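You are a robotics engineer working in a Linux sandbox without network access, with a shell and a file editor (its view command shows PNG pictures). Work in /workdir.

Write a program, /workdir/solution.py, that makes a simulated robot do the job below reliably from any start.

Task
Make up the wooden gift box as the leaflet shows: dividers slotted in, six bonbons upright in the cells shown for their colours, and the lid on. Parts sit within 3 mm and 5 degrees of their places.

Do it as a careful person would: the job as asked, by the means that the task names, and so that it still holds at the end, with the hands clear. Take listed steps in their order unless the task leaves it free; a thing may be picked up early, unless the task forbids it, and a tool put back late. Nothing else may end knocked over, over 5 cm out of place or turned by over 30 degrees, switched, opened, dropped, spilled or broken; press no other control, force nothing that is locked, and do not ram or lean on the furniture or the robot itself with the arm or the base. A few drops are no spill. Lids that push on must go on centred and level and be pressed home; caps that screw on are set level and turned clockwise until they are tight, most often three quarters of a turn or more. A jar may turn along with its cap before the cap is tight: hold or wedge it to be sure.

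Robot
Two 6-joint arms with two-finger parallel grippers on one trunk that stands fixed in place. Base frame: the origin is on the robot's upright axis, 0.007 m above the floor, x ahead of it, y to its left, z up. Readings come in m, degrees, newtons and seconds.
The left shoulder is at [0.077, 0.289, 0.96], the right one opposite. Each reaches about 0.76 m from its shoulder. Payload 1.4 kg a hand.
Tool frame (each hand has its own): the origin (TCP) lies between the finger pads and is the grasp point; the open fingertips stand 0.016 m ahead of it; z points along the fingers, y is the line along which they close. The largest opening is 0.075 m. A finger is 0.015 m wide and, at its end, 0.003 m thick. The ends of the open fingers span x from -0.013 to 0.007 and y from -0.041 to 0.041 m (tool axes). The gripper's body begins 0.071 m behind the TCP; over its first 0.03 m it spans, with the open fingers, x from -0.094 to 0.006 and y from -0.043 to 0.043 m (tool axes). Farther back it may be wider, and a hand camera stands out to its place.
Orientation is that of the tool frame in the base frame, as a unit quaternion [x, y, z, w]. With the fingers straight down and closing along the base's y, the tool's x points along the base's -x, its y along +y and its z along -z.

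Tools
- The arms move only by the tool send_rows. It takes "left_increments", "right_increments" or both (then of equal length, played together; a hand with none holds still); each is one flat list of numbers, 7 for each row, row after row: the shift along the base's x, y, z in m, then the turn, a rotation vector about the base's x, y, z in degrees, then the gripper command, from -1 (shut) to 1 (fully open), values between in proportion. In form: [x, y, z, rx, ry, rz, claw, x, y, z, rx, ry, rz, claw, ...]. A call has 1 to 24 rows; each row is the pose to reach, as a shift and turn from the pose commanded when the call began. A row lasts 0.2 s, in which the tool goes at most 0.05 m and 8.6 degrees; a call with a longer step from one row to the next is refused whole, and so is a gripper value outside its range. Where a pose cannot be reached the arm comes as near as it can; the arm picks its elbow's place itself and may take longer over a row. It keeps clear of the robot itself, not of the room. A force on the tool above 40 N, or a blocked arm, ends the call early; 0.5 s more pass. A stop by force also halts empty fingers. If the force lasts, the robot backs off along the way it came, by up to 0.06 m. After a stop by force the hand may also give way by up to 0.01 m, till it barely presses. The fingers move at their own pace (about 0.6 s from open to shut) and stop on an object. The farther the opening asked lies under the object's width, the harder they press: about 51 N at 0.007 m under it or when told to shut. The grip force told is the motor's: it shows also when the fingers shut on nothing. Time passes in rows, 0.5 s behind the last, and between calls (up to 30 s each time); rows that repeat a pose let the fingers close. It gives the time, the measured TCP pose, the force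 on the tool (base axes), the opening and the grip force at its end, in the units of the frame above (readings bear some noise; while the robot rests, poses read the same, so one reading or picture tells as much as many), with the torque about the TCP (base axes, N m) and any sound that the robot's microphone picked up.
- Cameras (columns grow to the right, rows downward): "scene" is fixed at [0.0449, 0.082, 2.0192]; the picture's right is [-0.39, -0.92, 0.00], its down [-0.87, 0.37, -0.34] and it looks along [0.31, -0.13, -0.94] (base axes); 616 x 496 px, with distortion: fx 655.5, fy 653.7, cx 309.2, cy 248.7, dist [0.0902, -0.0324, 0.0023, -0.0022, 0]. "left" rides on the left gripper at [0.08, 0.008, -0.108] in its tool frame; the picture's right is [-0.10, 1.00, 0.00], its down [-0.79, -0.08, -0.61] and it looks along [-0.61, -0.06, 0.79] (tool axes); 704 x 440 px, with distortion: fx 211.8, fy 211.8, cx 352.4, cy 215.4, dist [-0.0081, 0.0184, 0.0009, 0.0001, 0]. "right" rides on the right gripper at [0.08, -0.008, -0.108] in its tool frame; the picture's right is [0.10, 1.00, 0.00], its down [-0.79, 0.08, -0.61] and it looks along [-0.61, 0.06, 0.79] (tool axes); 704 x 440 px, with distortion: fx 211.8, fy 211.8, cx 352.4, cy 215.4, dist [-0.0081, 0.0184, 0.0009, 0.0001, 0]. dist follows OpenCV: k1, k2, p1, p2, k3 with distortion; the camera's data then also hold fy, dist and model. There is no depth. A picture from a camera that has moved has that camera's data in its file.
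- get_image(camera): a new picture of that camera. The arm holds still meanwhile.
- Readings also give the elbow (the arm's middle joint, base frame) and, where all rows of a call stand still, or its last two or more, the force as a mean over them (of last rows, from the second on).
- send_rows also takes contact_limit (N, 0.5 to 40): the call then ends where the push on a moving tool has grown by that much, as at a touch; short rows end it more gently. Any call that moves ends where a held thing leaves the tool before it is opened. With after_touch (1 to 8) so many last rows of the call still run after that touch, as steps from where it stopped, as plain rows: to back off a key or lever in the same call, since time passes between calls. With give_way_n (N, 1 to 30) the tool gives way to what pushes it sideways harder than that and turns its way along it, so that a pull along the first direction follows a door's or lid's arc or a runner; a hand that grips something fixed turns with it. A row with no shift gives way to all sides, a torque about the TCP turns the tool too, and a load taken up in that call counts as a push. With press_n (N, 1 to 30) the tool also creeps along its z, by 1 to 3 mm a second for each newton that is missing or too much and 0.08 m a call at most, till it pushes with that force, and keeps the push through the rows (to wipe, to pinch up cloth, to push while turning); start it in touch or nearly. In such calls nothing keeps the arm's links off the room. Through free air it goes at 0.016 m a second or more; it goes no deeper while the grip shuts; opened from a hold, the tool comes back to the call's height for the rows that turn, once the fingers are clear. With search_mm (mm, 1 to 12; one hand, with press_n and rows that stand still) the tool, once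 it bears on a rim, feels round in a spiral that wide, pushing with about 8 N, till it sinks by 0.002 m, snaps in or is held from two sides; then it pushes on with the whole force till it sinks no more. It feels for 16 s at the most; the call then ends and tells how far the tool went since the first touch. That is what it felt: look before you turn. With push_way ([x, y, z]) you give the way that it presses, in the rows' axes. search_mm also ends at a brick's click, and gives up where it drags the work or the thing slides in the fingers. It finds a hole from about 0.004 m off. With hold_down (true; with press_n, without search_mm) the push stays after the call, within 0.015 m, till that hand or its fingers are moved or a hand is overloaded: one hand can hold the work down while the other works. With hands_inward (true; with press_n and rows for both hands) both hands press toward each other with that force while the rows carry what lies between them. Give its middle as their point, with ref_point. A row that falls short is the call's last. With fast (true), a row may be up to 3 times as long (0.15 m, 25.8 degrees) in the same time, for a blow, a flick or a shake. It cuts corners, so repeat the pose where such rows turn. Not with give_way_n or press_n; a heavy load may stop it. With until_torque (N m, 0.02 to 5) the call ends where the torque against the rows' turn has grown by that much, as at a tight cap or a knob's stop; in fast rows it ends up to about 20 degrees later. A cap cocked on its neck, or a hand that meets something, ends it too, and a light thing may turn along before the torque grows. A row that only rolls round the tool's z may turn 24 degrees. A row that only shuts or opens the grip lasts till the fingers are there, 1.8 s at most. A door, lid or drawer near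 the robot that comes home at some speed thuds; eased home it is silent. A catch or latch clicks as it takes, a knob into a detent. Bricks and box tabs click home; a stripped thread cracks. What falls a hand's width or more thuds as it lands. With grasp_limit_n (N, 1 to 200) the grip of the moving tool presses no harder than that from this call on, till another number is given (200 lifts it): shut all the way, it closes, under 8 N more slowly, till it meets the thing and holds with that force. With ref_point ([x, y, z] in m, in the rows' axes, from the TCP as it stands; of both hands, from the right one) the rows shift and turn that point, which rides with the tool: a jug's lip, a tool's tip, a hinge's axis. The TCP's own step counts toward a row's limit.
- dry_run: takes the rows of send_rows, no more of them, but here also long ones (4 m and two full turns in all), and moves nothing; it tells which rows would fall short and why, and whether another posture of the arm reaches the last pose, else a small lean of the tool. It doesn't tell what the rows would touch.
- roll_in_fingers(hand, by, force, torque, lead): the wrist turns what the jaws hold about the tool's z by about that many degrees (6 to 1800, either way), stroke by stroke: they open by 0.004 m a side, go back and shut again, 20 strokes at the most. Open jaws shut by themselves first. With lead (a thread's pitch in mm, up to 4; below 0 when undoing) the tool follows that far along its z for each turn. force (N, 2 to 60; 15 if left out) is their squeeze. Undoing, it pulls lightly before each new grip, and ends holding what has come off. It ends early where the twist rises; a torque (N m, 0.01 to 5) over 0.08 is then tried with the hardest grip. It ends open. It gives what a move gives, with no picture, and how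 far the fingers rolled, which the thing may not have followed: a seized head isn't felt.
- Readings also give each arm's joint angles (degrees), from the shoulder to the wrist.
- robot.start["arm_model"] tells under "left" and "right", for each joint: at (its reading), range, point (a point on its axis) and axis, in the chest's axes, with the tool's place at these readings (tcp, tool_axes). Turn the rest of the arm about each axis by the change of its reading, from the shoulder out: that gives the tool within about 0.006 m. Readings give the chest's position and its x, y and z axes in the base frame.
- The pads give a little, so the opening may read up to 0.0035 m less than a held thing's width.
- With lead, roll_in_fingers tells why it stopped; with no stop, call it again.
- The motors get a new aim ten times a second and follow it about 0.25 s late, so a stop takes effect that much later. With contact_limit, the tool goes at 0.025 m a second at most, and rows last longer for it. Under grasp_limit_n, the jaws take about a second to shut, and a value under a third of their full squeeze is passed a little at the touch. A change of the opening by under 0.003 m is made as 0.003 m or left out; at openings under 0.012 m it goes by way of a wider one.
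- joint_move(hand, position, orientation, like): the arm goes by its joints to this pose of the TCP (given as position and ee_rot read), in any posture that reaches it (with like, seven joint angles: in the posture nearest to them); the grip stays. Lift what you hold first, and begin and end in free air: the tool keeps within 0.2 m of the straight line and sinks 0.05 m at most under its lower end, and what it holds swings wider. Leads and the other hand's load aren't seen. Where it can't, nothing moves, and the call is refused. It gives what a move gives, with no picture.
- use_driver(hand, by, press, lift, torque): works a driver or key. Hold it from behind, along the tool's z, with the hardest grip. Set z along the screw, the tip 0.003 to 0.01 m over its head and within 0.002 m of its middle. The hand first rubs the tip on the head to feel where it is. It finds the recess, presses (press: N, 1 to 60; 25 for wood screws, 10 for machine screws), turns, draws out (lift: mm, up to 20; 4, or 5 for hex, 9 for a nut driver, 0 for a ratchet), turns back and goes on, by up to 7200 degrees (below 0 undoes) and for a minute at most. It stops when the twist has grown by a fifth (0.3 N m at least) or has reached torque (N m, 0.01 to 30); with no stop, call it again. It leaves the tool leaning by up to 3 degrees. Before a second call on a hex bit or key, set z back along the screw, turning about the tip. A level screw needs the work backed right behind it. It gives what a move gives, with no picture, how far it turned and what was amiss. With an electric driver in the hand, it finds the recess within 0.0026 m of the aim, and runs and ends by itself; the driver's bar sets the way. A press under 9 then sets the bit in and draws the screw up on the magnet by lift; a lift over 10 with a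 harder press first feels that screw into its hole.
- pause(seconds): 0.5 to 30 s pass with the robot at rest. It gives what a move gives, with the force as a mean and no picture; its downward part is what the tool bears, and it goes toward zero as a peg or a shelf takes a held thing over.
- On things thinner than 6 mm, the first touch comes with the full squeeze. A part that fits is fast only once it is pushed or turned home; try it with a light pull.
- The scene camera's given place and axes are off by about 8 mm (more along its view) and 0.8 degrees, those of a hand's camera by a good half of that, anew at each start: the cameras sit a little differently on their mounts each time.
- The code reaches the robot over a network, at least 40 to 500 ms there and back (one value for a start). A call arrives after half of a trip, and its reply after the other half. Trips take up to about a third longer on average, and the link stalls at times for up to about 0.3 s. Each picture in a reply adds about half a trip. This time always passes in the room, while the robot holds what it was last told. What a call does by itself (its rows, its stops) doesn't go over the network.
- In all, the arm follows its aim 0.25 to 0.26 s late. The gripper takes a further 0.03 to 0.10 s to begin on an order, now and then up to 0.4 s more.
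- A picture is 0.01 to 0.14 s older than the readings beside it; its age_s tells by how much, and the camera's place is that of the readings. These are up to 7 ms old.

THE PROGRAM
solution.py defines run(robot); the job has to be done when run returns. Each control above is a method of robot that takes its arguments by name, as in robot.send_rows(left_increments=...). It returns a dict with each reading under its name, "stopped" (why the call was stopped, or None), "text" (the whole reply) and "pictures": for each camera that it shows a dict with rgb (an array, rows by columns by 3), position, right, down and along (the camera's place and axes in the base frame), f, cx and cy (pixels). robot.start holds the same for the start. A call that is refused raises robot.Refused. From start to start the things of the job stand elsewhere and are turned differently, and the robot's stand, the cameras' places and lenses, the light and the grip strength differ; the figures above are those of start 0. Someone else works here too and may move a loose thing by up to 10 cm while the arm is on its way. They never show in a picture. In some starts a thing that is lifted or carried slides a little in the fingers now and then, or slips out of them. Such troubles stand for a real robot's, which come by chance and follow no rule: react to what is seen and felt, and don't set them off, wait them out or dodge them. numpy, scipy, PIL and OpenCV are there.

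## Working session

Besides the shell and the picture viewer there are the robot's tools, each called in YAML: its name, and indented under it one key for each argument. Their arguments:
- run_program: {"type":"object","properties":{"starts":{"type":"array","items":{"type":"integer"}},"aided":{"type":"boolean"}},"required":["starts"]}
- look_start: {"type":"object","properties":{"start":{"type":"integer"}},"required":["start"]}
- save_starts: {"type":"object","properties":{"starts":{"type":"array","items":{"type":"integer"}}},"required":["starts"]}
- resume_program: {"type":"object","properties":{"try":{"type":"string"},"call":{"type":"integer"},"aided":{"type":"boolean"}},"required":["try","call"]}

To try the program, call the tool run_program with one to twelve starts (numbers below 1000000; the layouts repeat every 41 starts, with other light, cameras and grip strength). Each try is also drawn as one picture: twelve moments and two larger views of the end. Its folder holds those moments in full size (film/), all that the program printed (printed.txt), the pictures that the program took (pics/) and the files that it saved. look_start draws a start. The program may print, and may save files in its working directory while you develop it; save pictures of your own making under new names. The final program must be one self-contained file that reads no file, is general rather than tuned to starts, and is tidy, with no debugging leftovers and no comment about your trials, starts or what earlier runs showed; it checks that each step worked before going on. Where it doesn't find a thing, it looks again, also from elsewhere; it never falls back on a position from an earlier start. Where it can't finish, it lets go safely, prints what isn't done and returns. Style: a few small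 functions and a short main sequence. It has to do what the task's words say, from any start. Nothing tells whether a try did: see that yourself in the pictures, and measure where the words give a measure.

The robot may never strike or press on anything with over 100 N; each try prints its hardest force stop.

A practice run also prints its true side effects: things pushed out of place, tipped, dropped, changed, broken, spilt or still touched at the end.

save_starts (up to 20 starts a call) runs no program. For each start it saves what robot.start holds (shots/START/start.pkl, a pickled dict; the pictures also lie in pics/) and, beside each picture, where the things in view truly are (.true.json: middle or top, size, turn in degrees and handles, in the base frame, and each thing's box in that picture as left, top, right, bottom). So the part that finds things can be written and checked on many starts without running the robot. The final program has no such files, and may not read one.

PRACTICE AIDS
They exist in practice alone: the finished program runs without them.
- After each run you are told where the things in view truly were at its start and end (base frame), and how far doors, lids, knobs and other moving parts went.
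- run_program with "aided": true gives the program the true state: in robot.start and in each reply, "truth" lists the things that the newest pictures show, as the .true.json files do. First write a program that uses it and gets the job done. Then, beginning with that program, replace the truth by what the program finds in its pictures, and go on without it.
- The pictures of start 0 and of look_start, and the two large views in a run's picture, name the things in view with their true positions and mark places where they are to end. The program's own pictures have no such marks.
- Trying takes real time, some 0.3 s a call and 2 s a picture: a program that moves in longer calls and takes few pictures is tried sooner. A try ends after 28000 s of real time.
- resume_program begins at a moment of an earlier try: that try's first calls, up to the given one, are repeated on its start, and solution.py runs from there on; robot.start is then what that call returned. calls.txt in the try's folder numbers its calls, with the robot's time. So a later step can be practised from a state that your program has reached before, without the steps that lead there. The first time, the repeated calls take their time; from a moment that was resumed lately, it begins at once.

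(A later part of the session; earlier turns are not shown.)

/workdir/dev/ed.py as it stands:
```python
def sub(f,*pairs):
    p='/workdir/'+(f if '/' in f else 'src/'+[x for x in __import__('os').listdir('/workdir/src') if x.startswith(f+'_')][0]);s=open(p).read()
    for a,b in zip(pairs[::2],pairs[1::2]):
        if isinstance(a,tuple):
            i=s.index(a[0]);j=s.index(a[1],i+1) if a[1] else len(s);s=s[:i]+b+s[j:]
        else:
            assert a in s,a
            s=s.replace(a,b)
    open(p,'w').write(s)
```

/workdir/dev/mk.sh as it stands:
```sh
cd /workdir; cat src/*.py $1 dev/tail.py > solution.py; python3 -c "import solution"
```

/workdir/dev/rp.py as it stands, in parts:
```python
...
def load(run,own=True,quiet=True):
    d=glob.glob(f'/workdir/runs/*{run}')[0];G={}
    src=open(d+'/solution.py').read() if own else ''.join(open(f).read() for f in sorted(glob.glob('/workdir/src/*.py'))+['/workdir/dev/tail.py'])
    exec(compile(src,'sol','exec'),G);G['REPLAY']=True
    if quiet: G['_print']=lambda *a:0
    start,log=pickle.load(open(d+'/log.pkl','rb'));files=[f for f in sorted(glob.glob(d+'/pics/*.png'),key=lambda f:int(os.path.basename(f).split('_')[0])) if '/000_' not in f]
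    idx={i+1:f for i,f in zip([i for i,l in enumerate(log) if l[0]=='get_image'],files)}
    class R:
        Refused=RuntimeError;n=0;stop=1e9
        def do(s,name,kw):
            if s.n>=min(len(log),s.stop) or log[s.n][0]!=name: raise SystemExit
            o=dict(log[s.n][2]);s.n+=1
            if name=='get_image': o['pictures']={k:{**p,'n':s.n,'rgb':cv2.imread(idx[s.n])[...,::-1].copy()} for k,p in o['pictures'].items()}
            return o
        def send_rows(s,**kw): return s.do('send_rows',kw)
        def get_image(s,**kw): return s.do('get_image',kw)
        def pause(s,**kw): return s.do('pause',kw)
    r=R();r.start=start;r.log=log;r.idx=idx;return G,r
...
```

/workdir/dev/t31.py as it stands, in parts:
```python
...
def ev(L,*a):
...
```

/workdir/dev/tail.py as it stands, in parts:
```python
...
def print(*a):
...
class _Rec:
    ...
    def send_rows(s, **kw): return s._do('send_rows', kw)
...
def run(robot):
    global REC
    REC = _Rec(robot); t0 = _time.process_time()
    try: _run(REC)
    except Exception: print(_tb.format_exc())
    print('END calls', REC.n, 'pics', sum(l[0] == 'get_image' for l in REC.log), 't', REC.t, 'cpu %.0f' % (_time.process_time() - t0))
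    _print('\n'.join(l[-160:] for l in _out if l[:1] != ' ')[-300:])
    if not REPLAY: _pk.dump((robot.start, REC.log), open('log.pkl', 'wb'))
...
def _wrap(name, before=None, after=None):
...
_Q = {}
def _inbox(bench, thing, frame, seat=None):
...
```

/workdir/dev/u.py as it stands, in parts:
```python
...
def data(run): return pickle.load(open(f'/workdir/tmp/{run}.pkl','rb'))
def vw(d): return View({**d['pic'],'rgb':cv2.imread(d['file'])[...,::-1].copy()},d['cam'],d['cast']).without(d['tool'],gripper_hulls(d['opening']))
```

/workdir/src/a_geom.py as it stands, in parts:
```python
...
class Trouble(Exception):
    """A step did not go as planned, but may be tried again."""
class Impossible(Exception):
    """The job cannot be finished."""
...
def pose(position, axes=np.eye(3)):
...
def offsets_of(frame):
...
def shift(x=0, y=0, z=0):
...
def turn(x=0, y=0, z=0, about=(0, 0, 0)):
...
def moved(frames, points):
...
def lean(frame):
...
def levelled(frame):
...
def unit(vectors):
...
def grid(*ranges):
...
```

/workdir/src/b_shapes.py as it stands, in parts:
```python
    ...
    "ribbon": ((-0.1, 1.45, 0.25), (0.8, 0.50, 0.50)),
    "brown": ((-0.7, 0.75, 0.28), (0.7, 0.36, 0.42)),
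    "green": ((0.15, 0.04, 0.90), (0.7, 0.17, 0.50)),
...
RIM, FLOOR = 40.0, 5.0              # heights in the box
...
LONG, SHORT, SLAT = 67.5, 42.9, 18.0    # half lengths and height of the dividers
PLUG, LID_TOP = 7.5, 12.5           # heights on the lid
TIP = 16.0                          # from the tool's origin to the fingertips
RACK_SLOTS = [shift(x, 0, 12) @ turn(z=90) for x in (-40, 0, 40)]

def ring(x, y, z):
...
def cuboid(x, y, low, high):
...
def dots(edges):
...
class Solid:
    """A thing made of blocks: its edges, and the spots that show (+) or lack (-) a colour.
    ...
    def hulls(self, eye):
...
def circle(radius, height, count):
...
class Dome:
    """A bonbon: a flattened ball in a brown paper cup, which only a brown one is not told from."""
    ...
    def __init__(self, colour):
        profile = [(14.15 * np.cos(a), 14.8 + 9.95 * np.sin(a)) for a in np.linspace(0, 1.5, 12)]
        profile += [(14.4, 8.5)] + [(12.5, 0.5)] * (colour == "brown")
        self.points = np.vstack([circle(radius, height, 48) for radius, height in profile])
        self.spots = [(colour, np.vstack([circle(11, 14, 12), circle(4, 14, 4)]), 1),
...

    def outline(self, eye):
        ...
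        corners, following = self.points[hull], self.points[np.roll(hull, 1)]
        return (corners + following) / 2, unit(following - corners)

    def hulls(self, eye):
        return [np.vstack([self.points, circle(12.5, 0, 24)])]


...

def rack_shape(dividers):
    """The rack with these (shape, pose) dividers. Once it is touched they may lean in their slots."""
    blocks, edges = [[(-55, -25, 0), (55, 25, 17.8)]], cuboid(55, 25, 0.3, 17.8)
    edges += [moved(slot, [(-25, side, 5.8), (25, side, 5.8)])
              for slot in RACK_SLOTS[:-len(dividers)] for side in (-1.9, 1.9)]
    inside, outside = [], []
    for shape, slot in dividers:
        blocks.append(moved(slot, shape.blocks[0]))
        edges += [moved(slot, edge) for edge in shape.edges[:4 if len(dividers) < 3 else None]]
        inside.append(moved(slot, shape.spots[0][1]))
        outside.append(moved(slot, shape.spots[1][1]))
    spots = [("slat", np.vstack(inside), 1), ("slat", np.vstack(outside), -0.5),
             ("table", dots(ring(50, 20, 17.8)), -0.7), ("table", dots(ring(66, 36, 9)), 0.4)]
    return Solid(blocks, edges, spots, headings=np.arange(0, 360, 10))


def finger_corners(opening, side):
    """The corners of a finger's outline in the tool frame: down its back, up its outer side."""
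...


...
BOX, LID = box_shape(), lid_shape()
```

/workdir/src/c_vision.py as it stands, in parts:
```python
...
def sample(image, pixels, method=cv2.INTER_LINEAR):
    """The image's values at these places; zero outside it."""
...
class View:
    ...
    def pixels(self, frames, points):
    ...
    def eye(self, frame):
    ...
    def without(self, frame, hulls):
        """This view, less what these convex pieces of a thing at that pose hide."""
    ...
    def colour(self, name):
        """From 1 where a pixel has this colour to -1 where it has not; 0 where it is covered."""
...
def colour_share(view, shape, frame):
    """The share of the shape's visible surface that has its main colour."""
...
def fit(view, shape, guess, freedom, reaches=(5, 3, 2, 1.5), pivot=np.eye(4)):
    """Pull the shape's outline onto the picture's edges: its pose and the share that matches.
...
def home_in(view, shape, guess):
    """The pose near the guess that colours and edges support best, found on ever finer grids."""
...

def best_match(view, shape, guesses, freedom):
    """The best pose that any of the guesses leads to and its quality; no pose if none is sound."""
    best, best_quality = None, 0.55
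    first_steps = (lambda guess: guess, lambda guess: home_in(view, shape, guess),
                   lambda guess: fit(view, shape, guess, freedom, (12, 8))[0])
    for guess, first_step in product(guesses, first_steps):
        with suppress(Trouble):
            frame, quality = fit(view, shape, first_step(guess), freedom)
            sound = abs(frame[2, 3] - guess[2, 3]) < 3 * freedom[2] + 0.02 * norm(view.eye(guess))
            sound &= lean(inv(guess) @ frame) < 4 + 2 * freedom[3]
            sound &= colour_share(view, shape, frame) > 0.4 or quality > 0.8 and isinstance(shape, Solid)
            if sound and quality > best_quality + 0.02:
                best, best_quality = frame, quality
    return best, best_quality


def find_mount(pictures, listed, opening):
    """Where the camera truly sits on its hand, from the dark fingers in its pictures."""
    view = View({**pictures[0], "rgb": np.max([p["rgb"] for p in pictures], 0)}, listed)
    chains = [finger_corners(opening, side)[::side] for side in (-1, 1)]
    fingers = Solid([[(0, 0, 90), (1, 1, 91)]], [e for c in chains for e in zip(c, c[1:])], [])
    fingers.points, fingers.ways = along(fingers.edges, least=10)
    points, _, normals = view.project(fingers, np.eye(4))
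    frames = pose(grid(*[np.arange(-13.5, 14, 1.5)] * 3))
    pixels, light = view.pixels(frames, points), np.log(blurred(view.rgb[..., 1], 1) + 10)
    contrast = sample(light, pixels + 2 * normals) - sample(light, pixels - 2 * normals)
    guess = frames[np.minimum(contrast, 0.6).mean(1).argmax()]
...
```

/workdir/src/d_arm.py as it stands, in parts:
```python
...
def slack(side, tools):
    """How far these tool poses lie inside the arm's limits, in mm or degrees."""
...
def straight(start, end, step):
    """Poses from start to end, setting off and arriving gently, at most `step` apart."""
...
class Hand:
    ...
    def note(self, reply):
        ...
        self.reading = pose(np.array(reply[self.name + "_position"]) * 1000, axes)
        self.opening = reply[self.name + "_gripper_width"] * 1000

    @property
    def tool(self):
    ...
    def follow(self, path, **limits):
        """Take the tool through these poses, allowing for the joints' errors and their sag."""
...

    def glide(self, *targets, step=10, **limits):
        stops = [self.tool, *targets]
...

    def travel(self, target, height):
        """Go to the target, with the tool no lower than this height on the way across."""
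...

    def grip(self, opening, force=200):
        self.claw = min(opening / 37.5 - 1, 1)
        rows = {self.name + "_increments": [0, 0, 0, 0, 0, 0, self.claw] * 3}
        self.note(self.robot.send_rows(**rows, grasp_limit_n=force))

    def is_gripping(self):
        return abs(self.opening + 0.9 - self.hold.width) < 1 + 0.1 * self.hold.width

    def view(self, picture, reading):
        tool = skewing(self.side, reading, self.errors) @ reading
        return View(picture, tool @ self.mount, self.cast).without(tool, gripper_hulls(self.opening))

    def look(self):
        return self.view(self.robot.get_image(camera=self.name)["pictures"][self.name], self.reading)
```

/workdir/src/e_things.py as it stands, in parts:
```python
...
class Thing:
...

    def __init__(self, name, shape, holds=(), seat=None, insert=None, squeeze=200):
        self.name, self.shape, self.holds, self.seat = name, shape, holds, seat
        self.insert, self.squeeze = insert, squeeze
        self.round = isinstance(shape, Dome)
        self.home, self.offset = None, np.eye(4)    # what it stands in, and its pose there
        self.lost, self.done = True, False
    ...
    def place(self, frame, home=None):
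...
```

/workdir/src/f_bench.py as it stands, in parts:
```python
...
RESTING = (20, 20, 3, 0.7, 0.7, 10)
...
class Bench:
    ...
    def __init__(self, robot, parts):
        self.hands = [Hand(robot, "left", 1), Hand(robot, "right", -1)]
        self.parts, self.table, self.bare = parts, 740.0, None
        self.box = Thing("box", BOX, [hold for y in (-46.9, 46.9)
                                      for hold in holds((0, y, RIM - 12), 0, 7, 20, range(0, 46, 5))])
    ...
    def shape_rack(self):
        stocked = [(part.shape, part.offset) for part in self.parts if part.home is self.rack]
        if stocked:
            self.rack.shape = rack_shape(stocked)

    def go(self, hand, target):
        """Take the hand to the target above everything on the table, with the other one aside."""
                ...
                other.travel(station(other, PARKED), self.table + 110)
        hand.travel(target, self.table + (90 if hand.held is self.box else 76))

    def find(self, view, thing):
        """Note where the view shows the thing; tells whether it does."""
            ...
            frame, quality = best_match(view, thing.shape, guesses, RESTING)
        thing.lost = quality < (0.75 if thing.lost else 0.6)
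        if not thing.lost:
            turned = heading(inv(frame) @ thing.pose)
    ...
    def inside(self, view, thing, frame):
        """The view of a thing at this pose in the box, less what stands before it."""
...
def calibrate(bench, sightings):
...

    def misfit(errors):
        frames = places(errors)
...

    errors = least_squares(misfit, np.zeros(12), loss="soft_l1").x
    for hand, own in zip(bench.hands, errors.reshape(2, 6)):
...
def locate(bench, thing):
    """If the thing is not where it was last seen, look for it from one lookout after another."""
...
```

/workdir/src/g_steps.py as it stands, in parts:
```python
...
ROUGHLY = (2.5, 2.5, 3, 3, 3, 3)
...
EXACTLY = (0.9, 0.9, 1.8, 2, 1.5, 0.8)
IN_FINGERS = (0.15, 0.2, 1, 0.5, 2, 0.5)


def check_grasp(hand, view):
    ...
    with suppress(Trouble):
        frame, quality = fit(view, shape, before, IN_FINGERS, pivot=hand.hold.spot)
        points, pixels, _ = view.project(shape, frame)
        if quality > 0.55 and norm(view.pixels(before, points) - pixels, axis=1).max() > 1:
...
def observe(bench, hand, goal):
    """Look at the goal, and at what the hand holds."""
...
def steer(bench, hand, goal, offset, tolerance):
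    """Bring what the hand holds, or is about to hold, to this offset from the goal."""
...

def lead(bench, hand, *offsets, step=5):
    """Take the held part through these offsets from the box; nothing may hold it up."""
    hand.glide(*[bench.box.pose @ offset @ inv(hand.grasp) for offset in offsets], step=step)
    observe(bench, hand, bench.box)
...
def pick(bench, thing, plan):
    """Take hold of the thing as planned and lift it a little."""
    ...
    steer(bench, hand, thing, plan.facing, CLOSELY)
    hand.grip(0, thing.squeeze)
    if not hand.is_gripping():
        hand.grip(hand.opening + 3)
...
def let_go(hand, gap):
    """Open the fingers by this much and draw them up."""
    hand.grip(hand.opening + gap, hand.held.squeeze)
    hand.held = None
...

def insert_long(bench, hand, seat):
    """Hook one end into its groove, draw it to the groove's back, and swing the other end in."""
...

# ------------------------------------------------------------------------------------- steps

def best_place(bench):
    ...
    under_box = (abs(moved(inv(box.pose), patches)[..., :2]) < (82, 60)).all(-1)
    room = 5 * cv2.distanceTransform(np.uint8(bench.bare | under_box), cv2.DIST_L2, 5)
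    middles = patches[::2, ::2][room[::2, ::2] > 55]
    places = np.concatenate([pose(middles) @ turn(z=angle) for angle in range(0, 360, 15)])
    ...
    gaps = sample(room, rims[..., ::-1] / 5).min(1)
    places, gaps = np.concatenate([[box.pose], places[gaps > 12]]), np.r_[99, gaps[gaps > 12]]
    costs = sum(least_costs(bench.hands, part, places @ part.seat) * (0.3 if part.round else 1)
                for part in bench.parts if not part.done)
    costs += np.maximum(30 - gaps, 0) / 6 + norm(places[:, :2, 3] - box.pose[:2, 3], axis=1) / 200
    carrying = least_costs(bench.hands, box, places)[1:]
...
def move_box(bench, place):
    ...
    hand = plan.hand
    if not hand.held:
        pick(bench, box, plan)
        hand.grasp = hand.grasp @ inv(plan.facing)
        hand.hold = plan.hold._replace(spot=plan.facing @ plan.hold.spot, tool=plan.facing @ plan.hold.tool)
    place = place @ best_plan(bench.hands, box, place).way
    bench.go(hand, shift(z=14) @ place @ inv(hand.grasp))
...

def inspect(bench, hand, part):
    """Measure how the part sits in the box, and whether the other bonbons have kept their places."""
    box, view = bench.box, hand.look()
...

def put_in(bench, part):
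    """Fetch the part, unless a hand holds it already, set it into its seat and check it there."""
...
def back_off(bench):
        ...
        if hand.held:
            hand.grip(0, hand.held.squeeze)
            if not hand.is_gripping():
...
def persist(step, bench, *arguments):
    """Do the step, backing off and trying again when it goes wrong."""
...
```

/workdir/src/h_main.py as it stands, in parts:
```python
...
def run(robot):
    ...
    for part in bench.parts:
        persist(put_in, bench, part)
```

View /workdir/tmp/a.png

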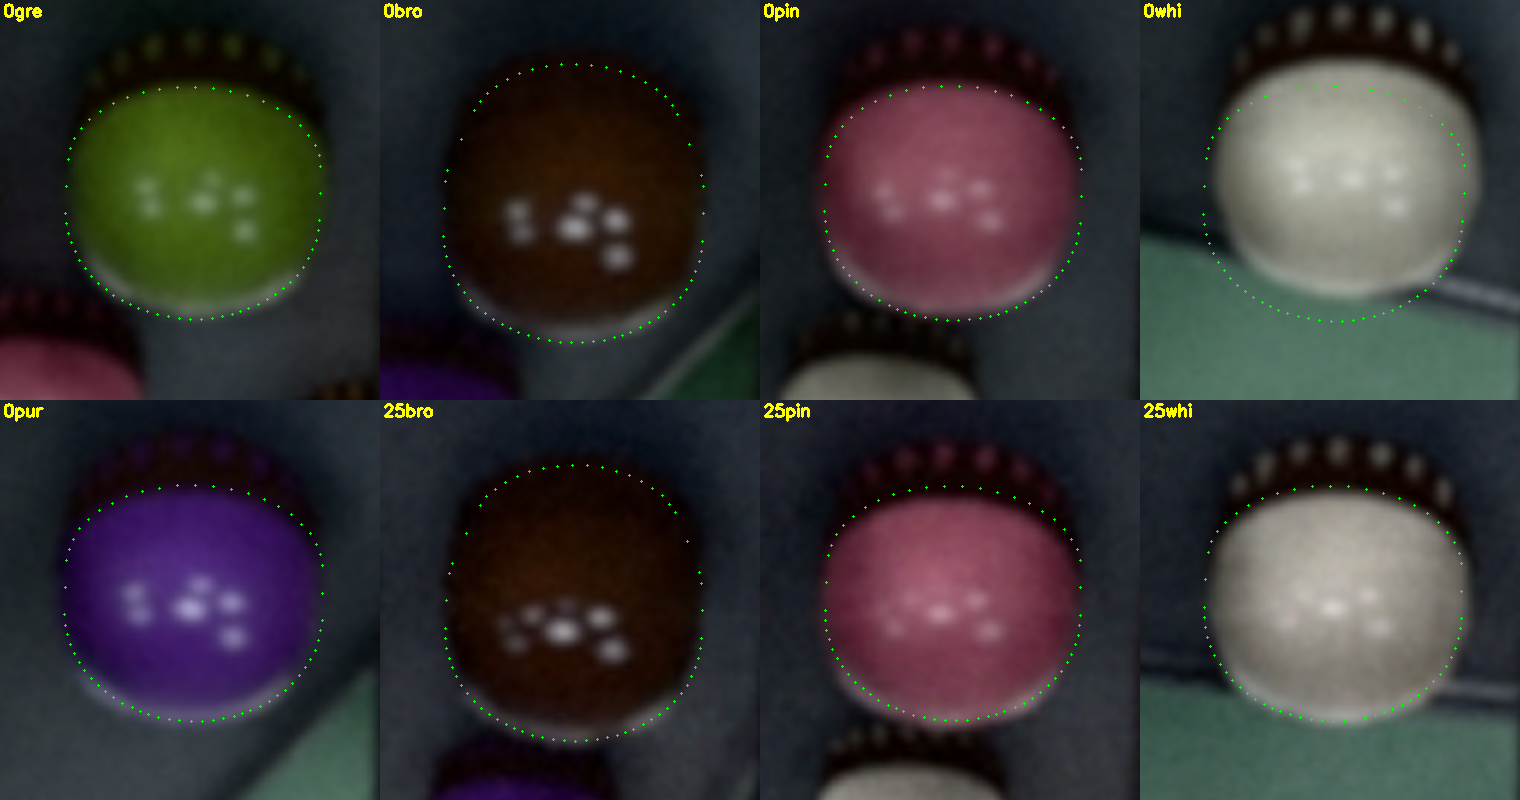

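```bash
cd /workdir/dev && python3 - <<'E'
from ed import sub
sub('b', ('    "brown": ((','}\nRIM'), '''    "brown": ((-0.85, 0.78, 0.18), (0.85, 0.40, 0.50)),
    "green": ((0.0, 0.02, 0.90), (0.9, 0.17, 0.52)),
    "orange": ((0.25, 0.73, 1.10), (0.85, 0.20, 0.55)),
    "pink": ((0.15, 0.78, -0.27), (0.9, 0.35, 0.22)),
    "purple": ((-0.5, 0.78, -1.0), (0.95, 0.50, 0.55)),
    "white": ((0.5, 0.28, -0.06), (0.75, 0.12, 0.12)),
''', 'PLUG, LID_TOP = 7.5, 12.5 ', 'PLUG, LID_TOP = 6.5, 12.5 ',
'profile += [(14.4, 8.5)] + [(12.5, 0.5)] * (colour == "brown")', 'profile += [(14.4, 8.1)] + [(13.6, 0.3)] * (colour == "brown")',
'14.8 + 9.95 * np.sin(a)', '14.8 + 10.3 * np.sin(a)',
'''        return (corners + following) / 2, unit(following - corners)
''','''        matt = (corners[:, 2] < 20) | (unit(eye)[2] > 0.75)     # seen from low down, its top gleams
        return (corners + following)[matt] / 2, unit(following - corners)[matt]
''','circle(12.5, 0, 24)','circle(13.6, 0, 24)')
sub('c', ('def best_match(', 'def find_mount('), '''def best_match(view, shape, guesses, freedom):
    """The best pose that any of the guesses leads to and its quality; no pose if none is sound."""
    def starts(guess):
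        yield guess
        guess = home_in(view, shape, guess)
        yield guess
        if isinstance(shape, Solid) and best_quality > 0:
            ways = np.array([(1, 0, 0), (0, 1, 0), unit(view.eye(guess))])
            yield from guess @ pose(np.vstack([7 * ways, -7 * ways]))

    best, best_quality = None, 0
    for guess in guesses:
        with suppress(Trouble):
            for start in starts(guess):
                frame, quality = fit(view, shape, start, freedom)
                sound = abs(frame[2, 3] - guess[2, 3]) < 3 * freedom[2] + 0.02 * norm(view.eye(guess))
                sound &= lean(inv(guess) @ frame) < 4 + 2 * freedom[3]
                sound &= colour_share(view, shape, frame) > 0.4 or quality > 0.8 and isinstance(shape, Solid)
                if sound and quality > max(best_quality + 0.02, 0.55):
                    best, best_quality = frame, quality
                if best_quality > 0.92:
                    return best, best_quality
    return best, best_quality


''')
sub('d', '''        self.opening = reply[self.name + "_gripper_width"] * 1000
''','''        self.opening = reply[self.name + "_gripper_width"] * 1000
        self.squeeze = reply[self.name + "_grip_force"]
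''', ('    def glide(', '    def travel('), '''    def glide(self, *targets, step=10, sway=0, **limits):
        """Go straight from target to target, swaying this far to either side on the way."""
        stops = [self.tool, *targets]
        path = [tool for start, end in zip(stops, targets) for tool in straight(start, end, step)]
        path = [tool @ shift(y=sway * np.sin((len(path) - i) * np.pi / 4)) for i, tool in enumerate(path)]
        self.follow(path + stops[-1:], **limits)

    def press(self, force):
        """Push straight down with about this many newtons, and ease off again."""
        with suppress(Trouble):
            self.glide(shift(z=-20) @ self.tool, step=2, contact_limit=force)
        self.glide(shift(z=-2) @ self.tool)

''', ('    def grip(', '    def view('), '''    def grip(self, opening, force=200):
        self.claw = min(opening / 37.5 - 1, 1)
        rows = {self.name + "_increments": [0, 0, 0, 0, 0, 0, self.claw] * 3}
        self.note(self.robot.send_rows(**rows, grasp_limit_n=force))

    def close_on(self, thing):
        """Shut the fingers; on a bonbon, both their force and their travel are limited."""
        self.grip(*((self.hold.width - 2.7, 5) if thing.round else (0, 200)))

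    def is_gripping(self):
        return self.squeeze > 1.5 and abs(self.opening + 0.9 - self.hold.width) < 1 + self.hold.width / 10

''')
sub('e', 'seat=None, insert=None, squeeze=200):','seat=None, insert=None):','''        self.insert, self.squeeze = insert, squeeze
        self.round = isinstance(shape, Dome)
''','''        self.insert, self.round = insert, isinstance(shape, Dome)
''')
sub('f', '''        thing.lost = quality < (0.75 if thing.lost else 0.6)
''','''        expected = quality > 0 and not thing.lost and norm((frame - thing.pose)[:3, 3]) < 25
        thing.lost = quality < (0.6 if expected else 0.8)
''','''        self.parts, self.table, self.bare = parts, 740.0, None
''','''        self.parts, self.table, self.bare, self.busy = parts, 740.0, None, None
''','''        hand.travel(target, self.table + (90''','''        self.busy = hand
        hand.travel(target, self.table + (90''','''        stocked = [(part.shape, part.offset) for part in self.parts if part.home is self.rack]
        if stocked:
            self.rack.shape = rack_shape(stocked)
''','''        self.rack.shape = rack_shape([(p.shape, p.offset) for p in self.parts if p.home is self.rack])
''')
sub('b',('def rack_shape(','def finger_corners('),'''def rack_shape(dividers):
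    """The rack with these (shape, pose) dividers. Once it is touched they may lean in their slots."""
    blocks, edges = [[(-55, -25, 0), (55, 25, RACK_TOP)]], cuboid(55, 25, 0.3, RACK_TOP)
    edges += [moved(slot, [(-25, side, 5.8), (25, side, 5.8)])
              for slot in RACK_SLOTS[:3 - len(dividers)] for side in (-1.9, 1.9)]
    spots = [("table", dots(ring(66, 36, 9)), 0.4), ("table", dots(ring(50, 20, RACK_TOP)), -0.7)]
    for shape, slot in dividers:
        blocks.append(moved(slot, shape.blocks[0]))
        edges += [moved(slot, edge) for edge in shape.edges[:4 if len(dividers) < 3 else None]]
    if dividers:
        spots[:0] = [("slat", np.vstack([moved(slot, shape.spots[i][1]) for shape, slot in dividers]), weight)
                     for i, weight in enumerate((1, -0.5))]
    return Solid(blocks, edges, spots, headings=np.arange(0, 360, 10))


''','RACK_SLOTS = [','RACK_TOP = 17.8\nRACK_SLOTS = [')
sub('g','''        frame, quality = fit(view, shape, before, IN_FINGERS, pivot=hand.hold.spot)
''','''        freedom = (0.15, 0.2, 1, 0.5, 2, 0.5) * np.array([1, 1, 1, *[0.01 if hand.held.round else 1] * 3])
        frame, quality = fit(view, shape, before, freedom, pivot=hand.hold.spot)
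''','IN_FINGERS = (0.15, 0.2, 1, 0.5, 2, 0.5)\n','',
'def lead(bench, hand, *offsets, step=5):','def lead(bench, hand, *offsets, step=5, sway=0):','for offset in offsets], step=step)','for offset in offsets], step=step, sway=sway)',
'    hand.grip(0, thing.squeeze)\n','    hand.close_on(thing)\n','hand.grip(hand.opening + gap, hand.held.squeeze)','hand.grip(hand.opening + gap, 5 if hand.held.round else 200)',
'hand.grip(0, hand.held.squeeze)','hand.close_on(hand.held)',
('def insert_long(', '# ------------------------------------------------------------------------------------- steps'), '''def square_up(bench, hand):
    """Stand the held divider on top of the rack, which straightens it, and see how it is held."""
    rack, shape, spot = bench.rack, hand.held.shape, hand.hold.spot
    locate(bench, rack)
    stand = max((shift(-26, 0, RACK_TOP) @ turn(z=angle) @ shift(x=-spot[0, 3]) for angle in (90, -90)),
                key=lambda stand: slack(hand.side, rack.pose @ stand @ hand.hold.tool))
    hand.grasp = inv(hand.hold.tool)
    bench.go(hand, rack.pose @ shift(z=25) @ stand @ hand.hold.tool)
    steer(bench, hand, rack, shift(z=20) @ stand, ROUGHLY)
    hand.glide(rack.pose @ stand @ hand.hold.tool, step=4)
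    hand.press(16)
    observe(bench, hand, rack)
    frame = levelled(inv(rack.pose) @ hand.tool @ inv(hand.hold.tool))
    frame = rack.pose @ shift(z=RACK_TOP - frame[2, 3]) @ frame
    view, slips = hand.look(), np.arange(-15, 15, 0.5)
    wood = sample(view.colour("slat"), view.pixels(frame, grid(slips + shape.blocks[0, 0, 0], [0], [0])))
    frame = frame @ shift(x=slips[np.cumsum(wood).argmin()])
    hand.grasp = inv(hand.tool) @ fit(view, shape, frame, (2, 0.3, 0.1, 0.5, 0.1, 0.5), (3, 2, 1.5))[0]


def insert_long(bench, hand, seat):
    """Hook one end into its groove, draw it to the groove's back, and swing the other end in."""
    at = partial(slanted, shift(z=RIM - FLOOR) @ seat, (-LONG, 0))
    steer(bench, hand, bench.box, at(1.6, 5, 15), EXACTLY)
    lead(bench, hand, at(1.6, -10, 15), step=1, sway=2.5)
    lead(bench, hand, at(-5, -9, 15), step=2)
    lead(bench, hand, at(-6, -10, 0), step=0.9, sway=2.5)
    lead(bench, hand, shift(z=-2.5) @ seat)
    let_go(hand, 14)


def insert_short(bench, hand, seat):
    """Slip the divider between the walls end first, then set its notch over the long one's."""
    at = partial(slanted, shift(z=RIM - FLOOR) @ seat, (-SHORT, 0))
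    steer(bench, hand, bench.box, at(5.5, 5, 12), ROUGHLY)
    lead(bench, hand, at(5.5, -6, 12), at(-3, -6, 12), at(-6, -8), step=4)
    steer(bench, hand, bench.box, shift(z=SLAT + 4) @ seat, (2, 0.9, 2.5, 2, 2, 1))
    lead(bench, hand, shift(z=10) @ seat, step=1.5, sway=2)
    lead(bench, hand, shift(z=-2.5) @ seat)
    let_go(hand, 14)


def insert_bonbon(bench, hand, seat):
    """Lower the bonbon into its cell, leaning off the wall so that the fingers have room to open."""
    wall = np.sign(round(seat[:2, 3] @ seat[:2, 1]))
    bonbon, seat = hand.held, seat @ shift(y=0.6 * wall) @ turn(x=4 * wall)
    steer(bench, hand, bench.box, shift(z=22) @ seat, (2.5, 1.3, 3, 3, 3, 3))
    steer(bench, hand, bench.box, shift(z=5) @ seat, (0.7, 1.1, 2, 3, 3, 3))
    hand.glide(bench.box.pose @ shift(z=1) @ seat @ inv(hand.grasp), step=2)
    low = hand.tool
    let_go(hand, 2.5)
    if not bench.find(hand.look(), bench.box):
        hand.glide(low)
        hand.close_on(bonbon)
        hand.held = bonbon
        raise Trouble("the box has come up with the fingers")


def insert_lid(bench, hand, seat):
    """Dip one corner of the lid's plug into the box, draw it into the corner, and press it home."""
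    at = partial(slanted, shift(z=PLUG) @ seat, (-64, -43))
    steer(bench, hand, bench.box, at(4, 7, 8), ROUGHLY)
    steer(bench, hand, bench.box, at(4, -3.5, 8), (2.5, 2.5, 1.2, 2, 2, 1))
    lead(bench, hand, at(-3, -4, 8), at(-5, -6), step=3)
    lead(bench, hand, shift(z=-3) @ seat)
    hand.press(20)
    let_go(hand, 16)


''', '''    room = 5 * cv2.distanceTransform(np.uint8(bench.bare | under_box), cv2.DIST_L2, 5)
''','''    free = np.uint8(bench.bare | under_box)
    for thing in [bench.rack] + [part for part in bench.parts if not part.home]:
        cells = (moved(thing.pose, thing.shape.points)[:, :2] - patches[0, 0, :2]) / 5
        cv2.fillConvexPoly(free, cv2.convexHull(cells[:, ::-1].round().astype(np.int32)), 0)
    room = 5 * cv2.distanceTransform(free, cv2.DIST_L2, 5)
''','places[gaps > 12]]), np.r_[99, gaps[gaps > 12]]','places[gaps > 17]]), np.r_[99, gaps[gaps > 17]]','np.maximum(30 - gaps, 0) / 6','np.maximum(35 - gaps, 0) / 4',
('def inspect(', 'def put_in('), '''def misfit(bench, part):
    """Look at a part in the box from above: how far it is from its seat, in mm or degrees."""
    hand, box = bench.busy, bench.box
    locate(bench, box)
    bench.go(hand, shift(z=45 if part.shape is LID else 85) @ part.pose @ hand.hold.tool)
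    view = hand.look() if part.shape is LID else observe(bench, hand, box)
    freedom = (3, 3, 0.1, 0.1, 0.1, 0.1) if part.round else (0.5, 0.5, 3, 1, 2, 1)
    frame, quality = best_match(bench.inside(view, part, part.pose), part.shape, [part.pose], freedom)
    if frame is None:
        part.place(part.pose)
        part.lost = True
        return np.inf
    error = offsets_of(inv(part.pose) @ frame)
    if part.round and abs(error[1]) > abs(error[0]):
        frame = frame @ turn(z=90)      # to be gripped from the sides where the fingers have room
    part.place(frame, box)
    return max(norm(error[:3]), norm(error[3:]))


''', '''    if not hand.held:
        pick(bench, part, plan)
    bench.go(hand, bench.box.pose''','''    if not hand.held:
        pick(bench, part, plan)
    elif part in bench.parts[:3]:
        square_up(bench, hand)
    bench.go(hand, bench.box.pose''','    inspect(bench, hand, part)\n','')
open('/workdir/src/g_steps.py','a').write('''
def install(bench, part):
    """Put the part in, and take it up again for as long as it is not seen to sit well."""
    for allowed in (2.2, 2.4, 2.6, 2.8, 3.0):
        persist(put_in, bench, part)
        part.done = persist(misfit, bench, part) < allowed
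        if part.done:
            return
    raise Impossible(f"the {part.name} will not sit in its place")

''')
sub('f','def misfit(errors):','def disagreement(errors):','least_squares(misfit,','least_squares(disagreement,')
sub('h','persist(put_in, bench, part)','install(bench, part)')
open('/workdir/dev/tail.py','a').write('''_wrap('misfit', before=lambda b, p: _Q.update(off=p.offset), after=lambda r, b, p: print(' SEAT #%d' % REC.n, p.name, '%.1f' % r, offsets_of(inv(b.box.pose @ _Q['off']) @ p.pose)[:3], _inbox(b, p, p.pose, _Q['off']), '%.2f' % max([x[1] for x in _Q.get(id(p.shape), [(0, 0)])])))
_wrap('square_up', after=lambda r, b, h: print(' SQUARED #%d' % REC.n, offsets_of(h.hold.tool @ h.grasp)))
''')
sub('dev/tail.py',"for l in _out if l[:1] != ' ')[-300:])","for l in _out if l[:1] != ' ')[-120:])")
E
cd .. && sh dev/mk.sh && cd dev && cat > t33.py <<'E'
from t31 import *
import t31
t31.dome=lambda c:Dome(c)
E=ev(picks);print(E[:,0],E[:,1],E[:,2].round(2).tolist(),E.mean(0),E.std(0))
d=data('014_start0')[287];v=vw(d);T=d['tool']@d['grasp'];v=v.without(T,LID.hulls(0));g=levelled(d['before']['box'])
f,q=best_match(v,BOX,[g],RESTING);print(offsets_of(inv(g)@f),q)
E
python3 t33.py
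```

```text
[ 0.   3.1  0.  -0.3 -1.7  2.8  0.4  1.3  2.2  1.5 -0.   1.1 -0.3] [-0.2 -4.  -0.1  0.8 -1.7 -1.7 -0.7  0.8 -2.5  0.6 -0.2  0.1 -0.8] [0.9, 0.8, 1.0, 1.0, 1.0, 0.82, 0.95, 0.87, 0.88, 1.0, 0.9, 1.0, 1.0] [ 0.8 -0.8  0.9] [1.3 1.4 0.1]
[ 4.6  7.6 -4.6  1.2  0.7  0.2] 0.8755555555555555
```

```bash
cd /workdir && wc -l src/*.py dev/tail.py && cat src/a_geom.py src/b_shapes.py
```

```text
   86 src/a_geom.py
  167 src/b_shapes.py
  238 src/c_vision.py
  150 src/d_arm.py
   65 src/e_things.py
  141 src/f_bench.py
  284 src/g_steps.py
   24 src/h_main.py
   77 dev/tail.py
 1232 total
"""Make up the bonbon gift box: dividers in, six bonbons in their cells, lid on.

Lengths are in mm, angles in degrees, and a pose is a 4 x 4 matrix. The arms' readings are too
rough for these fits, so each part is steered by the hand's camera: the outlines of the part, of
the box and of the fingers are fitted to its pictures.
"""
from collections import namedtuple
from contextlib import suppress
from copy import copy
from functools import cached_property, partial
from itertools import product

import cv2
import numpy as np
from numpy.linalg import inv, norm
from scipy.optimize import least_squares
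from scipy.spatial.transform import Rotation


class Trouble(Exception):
    """A step did not go as planned, but may be tried again."""


class Impossible(Exception):
    """The job cannot be finished."""


# ------------------------------------------------------------------------------------- poses

def pose(position, axes=np.eye(3)):
    position = np.asarray(position, float)
    result = np.zeros(position.shape[:-1] + (4, 4))
    result[..., :3, :3], result[..., :3, 3], result[..., 3, 3] = axes, position, 1
    return result


def displaced(offsets):
    """The poses for rows of three shifts and a rotation vector."""
    offsets = np.array(offsets, float)
    return pose(offsets[..., :3], Rotation.from_rotvec(offsets[..., 3:], degrees=True).as_matrix())


def offsets_of(frame):
    return np.r_[frame[:3, 3], Rotation.from_matrix(frame[:3, :3]).as_rotvec(degrees=True)]


def shift(x=0, y=0, z=0):
    return pose([x, y, z])


def turn(x=0, y=0, z=0, about=(0, 0, 0)):
    return displaced([*about, x, y, z]) @ pose(-np.array(about))


def moved(frames, points):
    return np.asarray(points, float) @ frames[..., :3, :3].swapaxes(-1, -2) + frames[..., None, :3, 3]


def heading(frame):
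    return np.degrees(np.arctan2(-frame[0, 1], frame[1, 1]))


def lean(frame):
    return np.degrees(np.arccos(np.clip(frame[2, 2], -1, 1)))


def levelled(frame):
    return pose(frame[:3, 3]) @ turn(z=heading(frame))


def wrapped(angle):
    return (angle + 180) % 360 - 180


def dot(a, b):
    return (a * b).sum(-1, keepdims=True)


def unit(vectors):
    return vectors / (norm(vectors, axis=-1, keepdims=True) + 1e-9)


def grid(*ranges):
    return np.stack(np.meshgrid(*ranges, indexing="ij"), -1).reshape(-1, len(ranges)).astype(float)


# ------------------------------------------------------------------------------------ shapes

# Brightness, red over green and green over blue (logarithms, less those of the green table
# top), each with its tolerance.
COLOURS = {
    "table": ((0.0, 0.0, 0.0), (0.8, 0.16, 0.15)),
    "wood": ((0.55, 0.40, 0.24), (1.0, 0.16, 0.34)),
    "slat": ((0.0, 0.68, 0.58), (0.9, 0.20, 0.60)),
    "ribbon": ((-0.1, 1.45, 0.25), (0.8, 0.50, 0.50)),
    "brown": ((-0.85, 0.78, 0.18), (0.85, 0.40, 0.50)),
    "green": ((0.0, 0.02, 0.90), (0.9, 0.17, 0.52)),
    "orange": ((0.25, 0.73, 1.10), (0.85, 0.20, 0.55)),
    "pink": ((0.15, 0.78, -0.27), (0.9, 0.35, 0.22)),
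    "purple": ((-0.5, 0.78, -1.0), (0.95, 0.50, 0.55)),
    "white": ((0.5, 0.28, -0.06), (0.75, 0.12, 0.12)),
}
RIM, FLOOR = 40.0, 5.0              # heights in the box
CELL_X, CELL_Y = 44.4, 22.45        # middle of a corner cell
LONG, SHORT, SLAT = 67.5, 42.9, 18.0    # half lengths and height of the dividers
PLUG, LID_TOP = 6.5, 12.5           # heights on the lid
TIP = 16.0                          # from the tool's origin to the fingertips
RACK_TOP = 17.8
RACK_SLOTS = [shift(x, 0, 12) @ turn(z=90) for x in (-40, 0, 40)]


def ring(x, y, z):
    corners = [(-x, -y, z), (x, -y, z), (x, y, z), (-x, y, z)]
    return [(corners[i - 1], corners[i]) for i in range(4)]


def cuboid(x, y, low, high):
    posts = [((a, b, low), (a, b, high)) for a in (-x, x) for b in (-y, y)]
    return ring(x, y, low) + ring(x, y, high) + posts


def along(edges, step=2.5, least=4):
    """Points spread over the edges, and the direction of the edge at each."""
    points, ways = [], []
    for start, end in np.array(edges, float):
        count = max(least, int(norm(end - start) / step))
        points.append(np.linspace(start, end, count + 2)[1:-1])
        ways.append(np.tile((end - start) / norm(end - start), (count, 1)))
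    return np.vstack(points), np.vstack(ways)


def dots(edges):
    return along(edges, step=16, least=3)[0]


class Solid:
    """A thing made of blocks: its edges, and the spots that show (+) or lack (-) a colour.

    Its frame lies in the middle of its underside, x along its length and z up.
    """

    def __init__(self, blocks, edges, spots, headings=np.arange(0, 180, 12)):
        self.blocks, self.edges = np.array(blocks, float), np.array(edges, float)
        self.spots, self.headings = spots, headings
        self.points, self.ways = along(edges)

    def hides(self, points, eye):
        """Which of the points lie behind this thing, as seen from the eye."""
        rays = (eye - points)[:, None] + 1e-9
        low = (self.blocks.min(1) + 0.1 - points[:, None]) / rays
        high = (self.blocks.max(1) - 0.1 - points[:, None]) / rays
        enters, leaves = np.minimum(low, high).max(2), np.maximum(low, high).min(2)
        return (np.maximum(enters, 0) < leaves).any(1)

    def outline(self, eye):
        shown = ~self.hides(self.points, eye)
        return self.points[shown], self.ways[shown]

    def hulls(self, eye):
        return [grid(*block.T) for block in self.blocks]


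def circle(radius, height, count):
    angles = np.linspace(0, 2 * np.pi, count, endpoint=False)
    return np.c_[radius * np.cos(angles), radius * np.sin(angles), [height] * count]


class Dome:
    """A bonbon: a flattened ball in a brown paper cup, which only a brown one is not told from."""

    headings = np.zeros(1)

    def __init__(self, colour):
        profile = [(14.15 * np.cos(a), 14.8 + 10.3 * np.sin(a)) for a in np.linspace(0, 1.5, 12)]
        profile += [(14.4, 8.1)] + [(13.6, 0.3)] * (colour == "brown")
        self.points = np.vstack([circle(radius, height, 48) for radius, height in profile])
        self.spots = [(colour, np.vstack([circle(11, 14, 12), circle(4, 14, 4)]), 1),
                      (colour, circle(22, 14, 12), -1)]

    def outline(self, eye):
        rays = (self.points - eye) @ np.linalg.svd([eye])[2].T
        hull = cv2.convexHull(np.float32(rays[:, 1:] / rays[:, :1]), returnPoints=False).ravel()
        corners, following = self.points[hull], self.points[np.roll(hull, 1)]
        matt = (corners[:, 2] < 20) | (unit(eye)[2] > 0.75)     # seen from low down, its top gleams
        return (corners + following)[matt] / 2, unit(following - corners)[matt]

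    def hulls(self, eye):
        return [np.vstack([self.points, circle(13.6, 0, 24)])]


def box_shape():
    walls = [[(-72, s * 43.4, 0), (72, s * 50.4, RIM)] for s in (-1, 1)]
    walls += [[(s * 64.8, -50.4, 0), (s * 72, 50.4, RIM)] for s in (-1, 1)]
    grooves = [((s * 64.8, y, RIM), (s * 72, y, RIM)) for s in (-1, 1) for y in (-3.7, 3.7)]
    spots = [("wood", dots(ring(68.4, 46.9, RIM)), 1),
             ("wood", dots(ring(78, 56, RIM) + ring(78, 56, 0)), -1),
             ("ribbon", grid([-8, 8], [-35, -20, 20, 35], [RIM]), -0.5)]
    return Solid(walls + [[(-72, -50.4, 0), (72, 50.4, FLOOR)]],
                 cuboid(72, 50.4, 0.5, RIM) + ring(64.8, 43.4, RIM) + grooves, spots)


def lid_shape():
    blocks = [[(-72, -50.4, PLUG), (72, 50.4, LID_TOP)], [(-23.6, -6.6, LID_TOP), (23.6, 6.6, 28)]]
    ribbon = [((x, -50.4, LID_TOP), (x, 50.4, LID_TOP)) for x in (-17.9, 17.9)]
    spots = [("wood", grid([-66, -48, -30, 30, 48, 66], [-45, -22, 22, 45], [LID_TOP]), 1),
             ("ribbon", grid([-9, 9], [-45, -30, 30, 45], [LID_TOP]), 1),
             ("wood", dots(ring(80, 58, LID_TOP)), -1)]
    return Solid(blocks, cuboid(72, 50.4, PLUG, LID_TOP) + cuboid(23.6, 6.6, LID_TOP, 28) + ribbon,
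                 spots)


def divider_shape(half, notches=()):
    marks = [((x + side, -1.5, SLAT), (x + side, 1.5, SLAT)) for x in notches for side in (-3.4, 3.4)]
    spots = [("slat", dots([((-half, 0, z), (half, 0, z)) for z in (12, 17)]), 1),
             ("slat", dots(ring(half + 10, 12, 12)), -1)]
    return Solid([[(-half, -1.5, 0), (half, 1.5, SLAT)]], cuboid(half, 1.5, 0, SLAT) + marks, spots)


def rack_shape(dividers):
    """The rack with these (shape, pose) dividers. Once it is touched they may lean in their slots."""
    blocks, edges = [[(-55, -25, 0), (55, 25, RACK_TOP)]], cuboid(55, 25, 0.3, RACK_TOP)
    edges += [moved(slot, [(-25, side, 5.8), (25, side, 5.8)])
              for slot in RACK_SLOTS[:3 - len(dividers)] for side in (-1.9, 1.9)]
    spots = [("table", dots(ring(66, 36, 9)), 0.4), ("table", dots(ring(50, 20, RACK_TOP)), -0.7)]
    for shape, slot in dividers:
        blocks.append(moved(slot, shape.blocks[0]))
        edges += [moved(slot, edge) for edge in shape.edges[:4 if len(dividers) < 3 else None]]
    if dividers:
        spots[:0] = [("slat", np.vstack([moved(slot, shape.spots[i][1]) for shape, slot in dividers]), weight)
                     for i, weight in enumerate((1, -0.5))]
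    return Solid(blocks, edges, spots, headings=np.arange(0, 360, 10))


def finger_corners(opening, side):
    """The corners of a finger's outline in the tool frame: down its back, up its outer side."""
    corners = np.array([(-33.7, 0.9, -16.1), (-6.7, 0, TIP), (6, 0, TIP), (6, 2.7, TIP),
                        (6.2, 7.4, -11.3), (6.1, 15.7, -31.1)])
    return (corners + [0, opening / 2, 0]) * [1, side, 1]


def gripper_hulls(opening):
    """What the gripper hides from its camera, as convex pieces in the tool frame."""
    hulls = [grid([-94, 6], [-52, 52], [-71, -88]), grid([-60, 6], [-60, 60], [-59, -71])]
    for side in (-1, 1):
        corners = finger_corners(max(opening, 0), side)
        root = np.array([(-68, 0, -60), (6, 0, -60), (6, 26, -48), (6, 27, -66)]) + [0, opening / 2, 0]
        hulls += [corners[:5], np.vstack([corners[[0, 2, 4, 5]], root * [1, side, 1]])]
    return hulls


BOX, LID = box_shape(), lid_shape()
```

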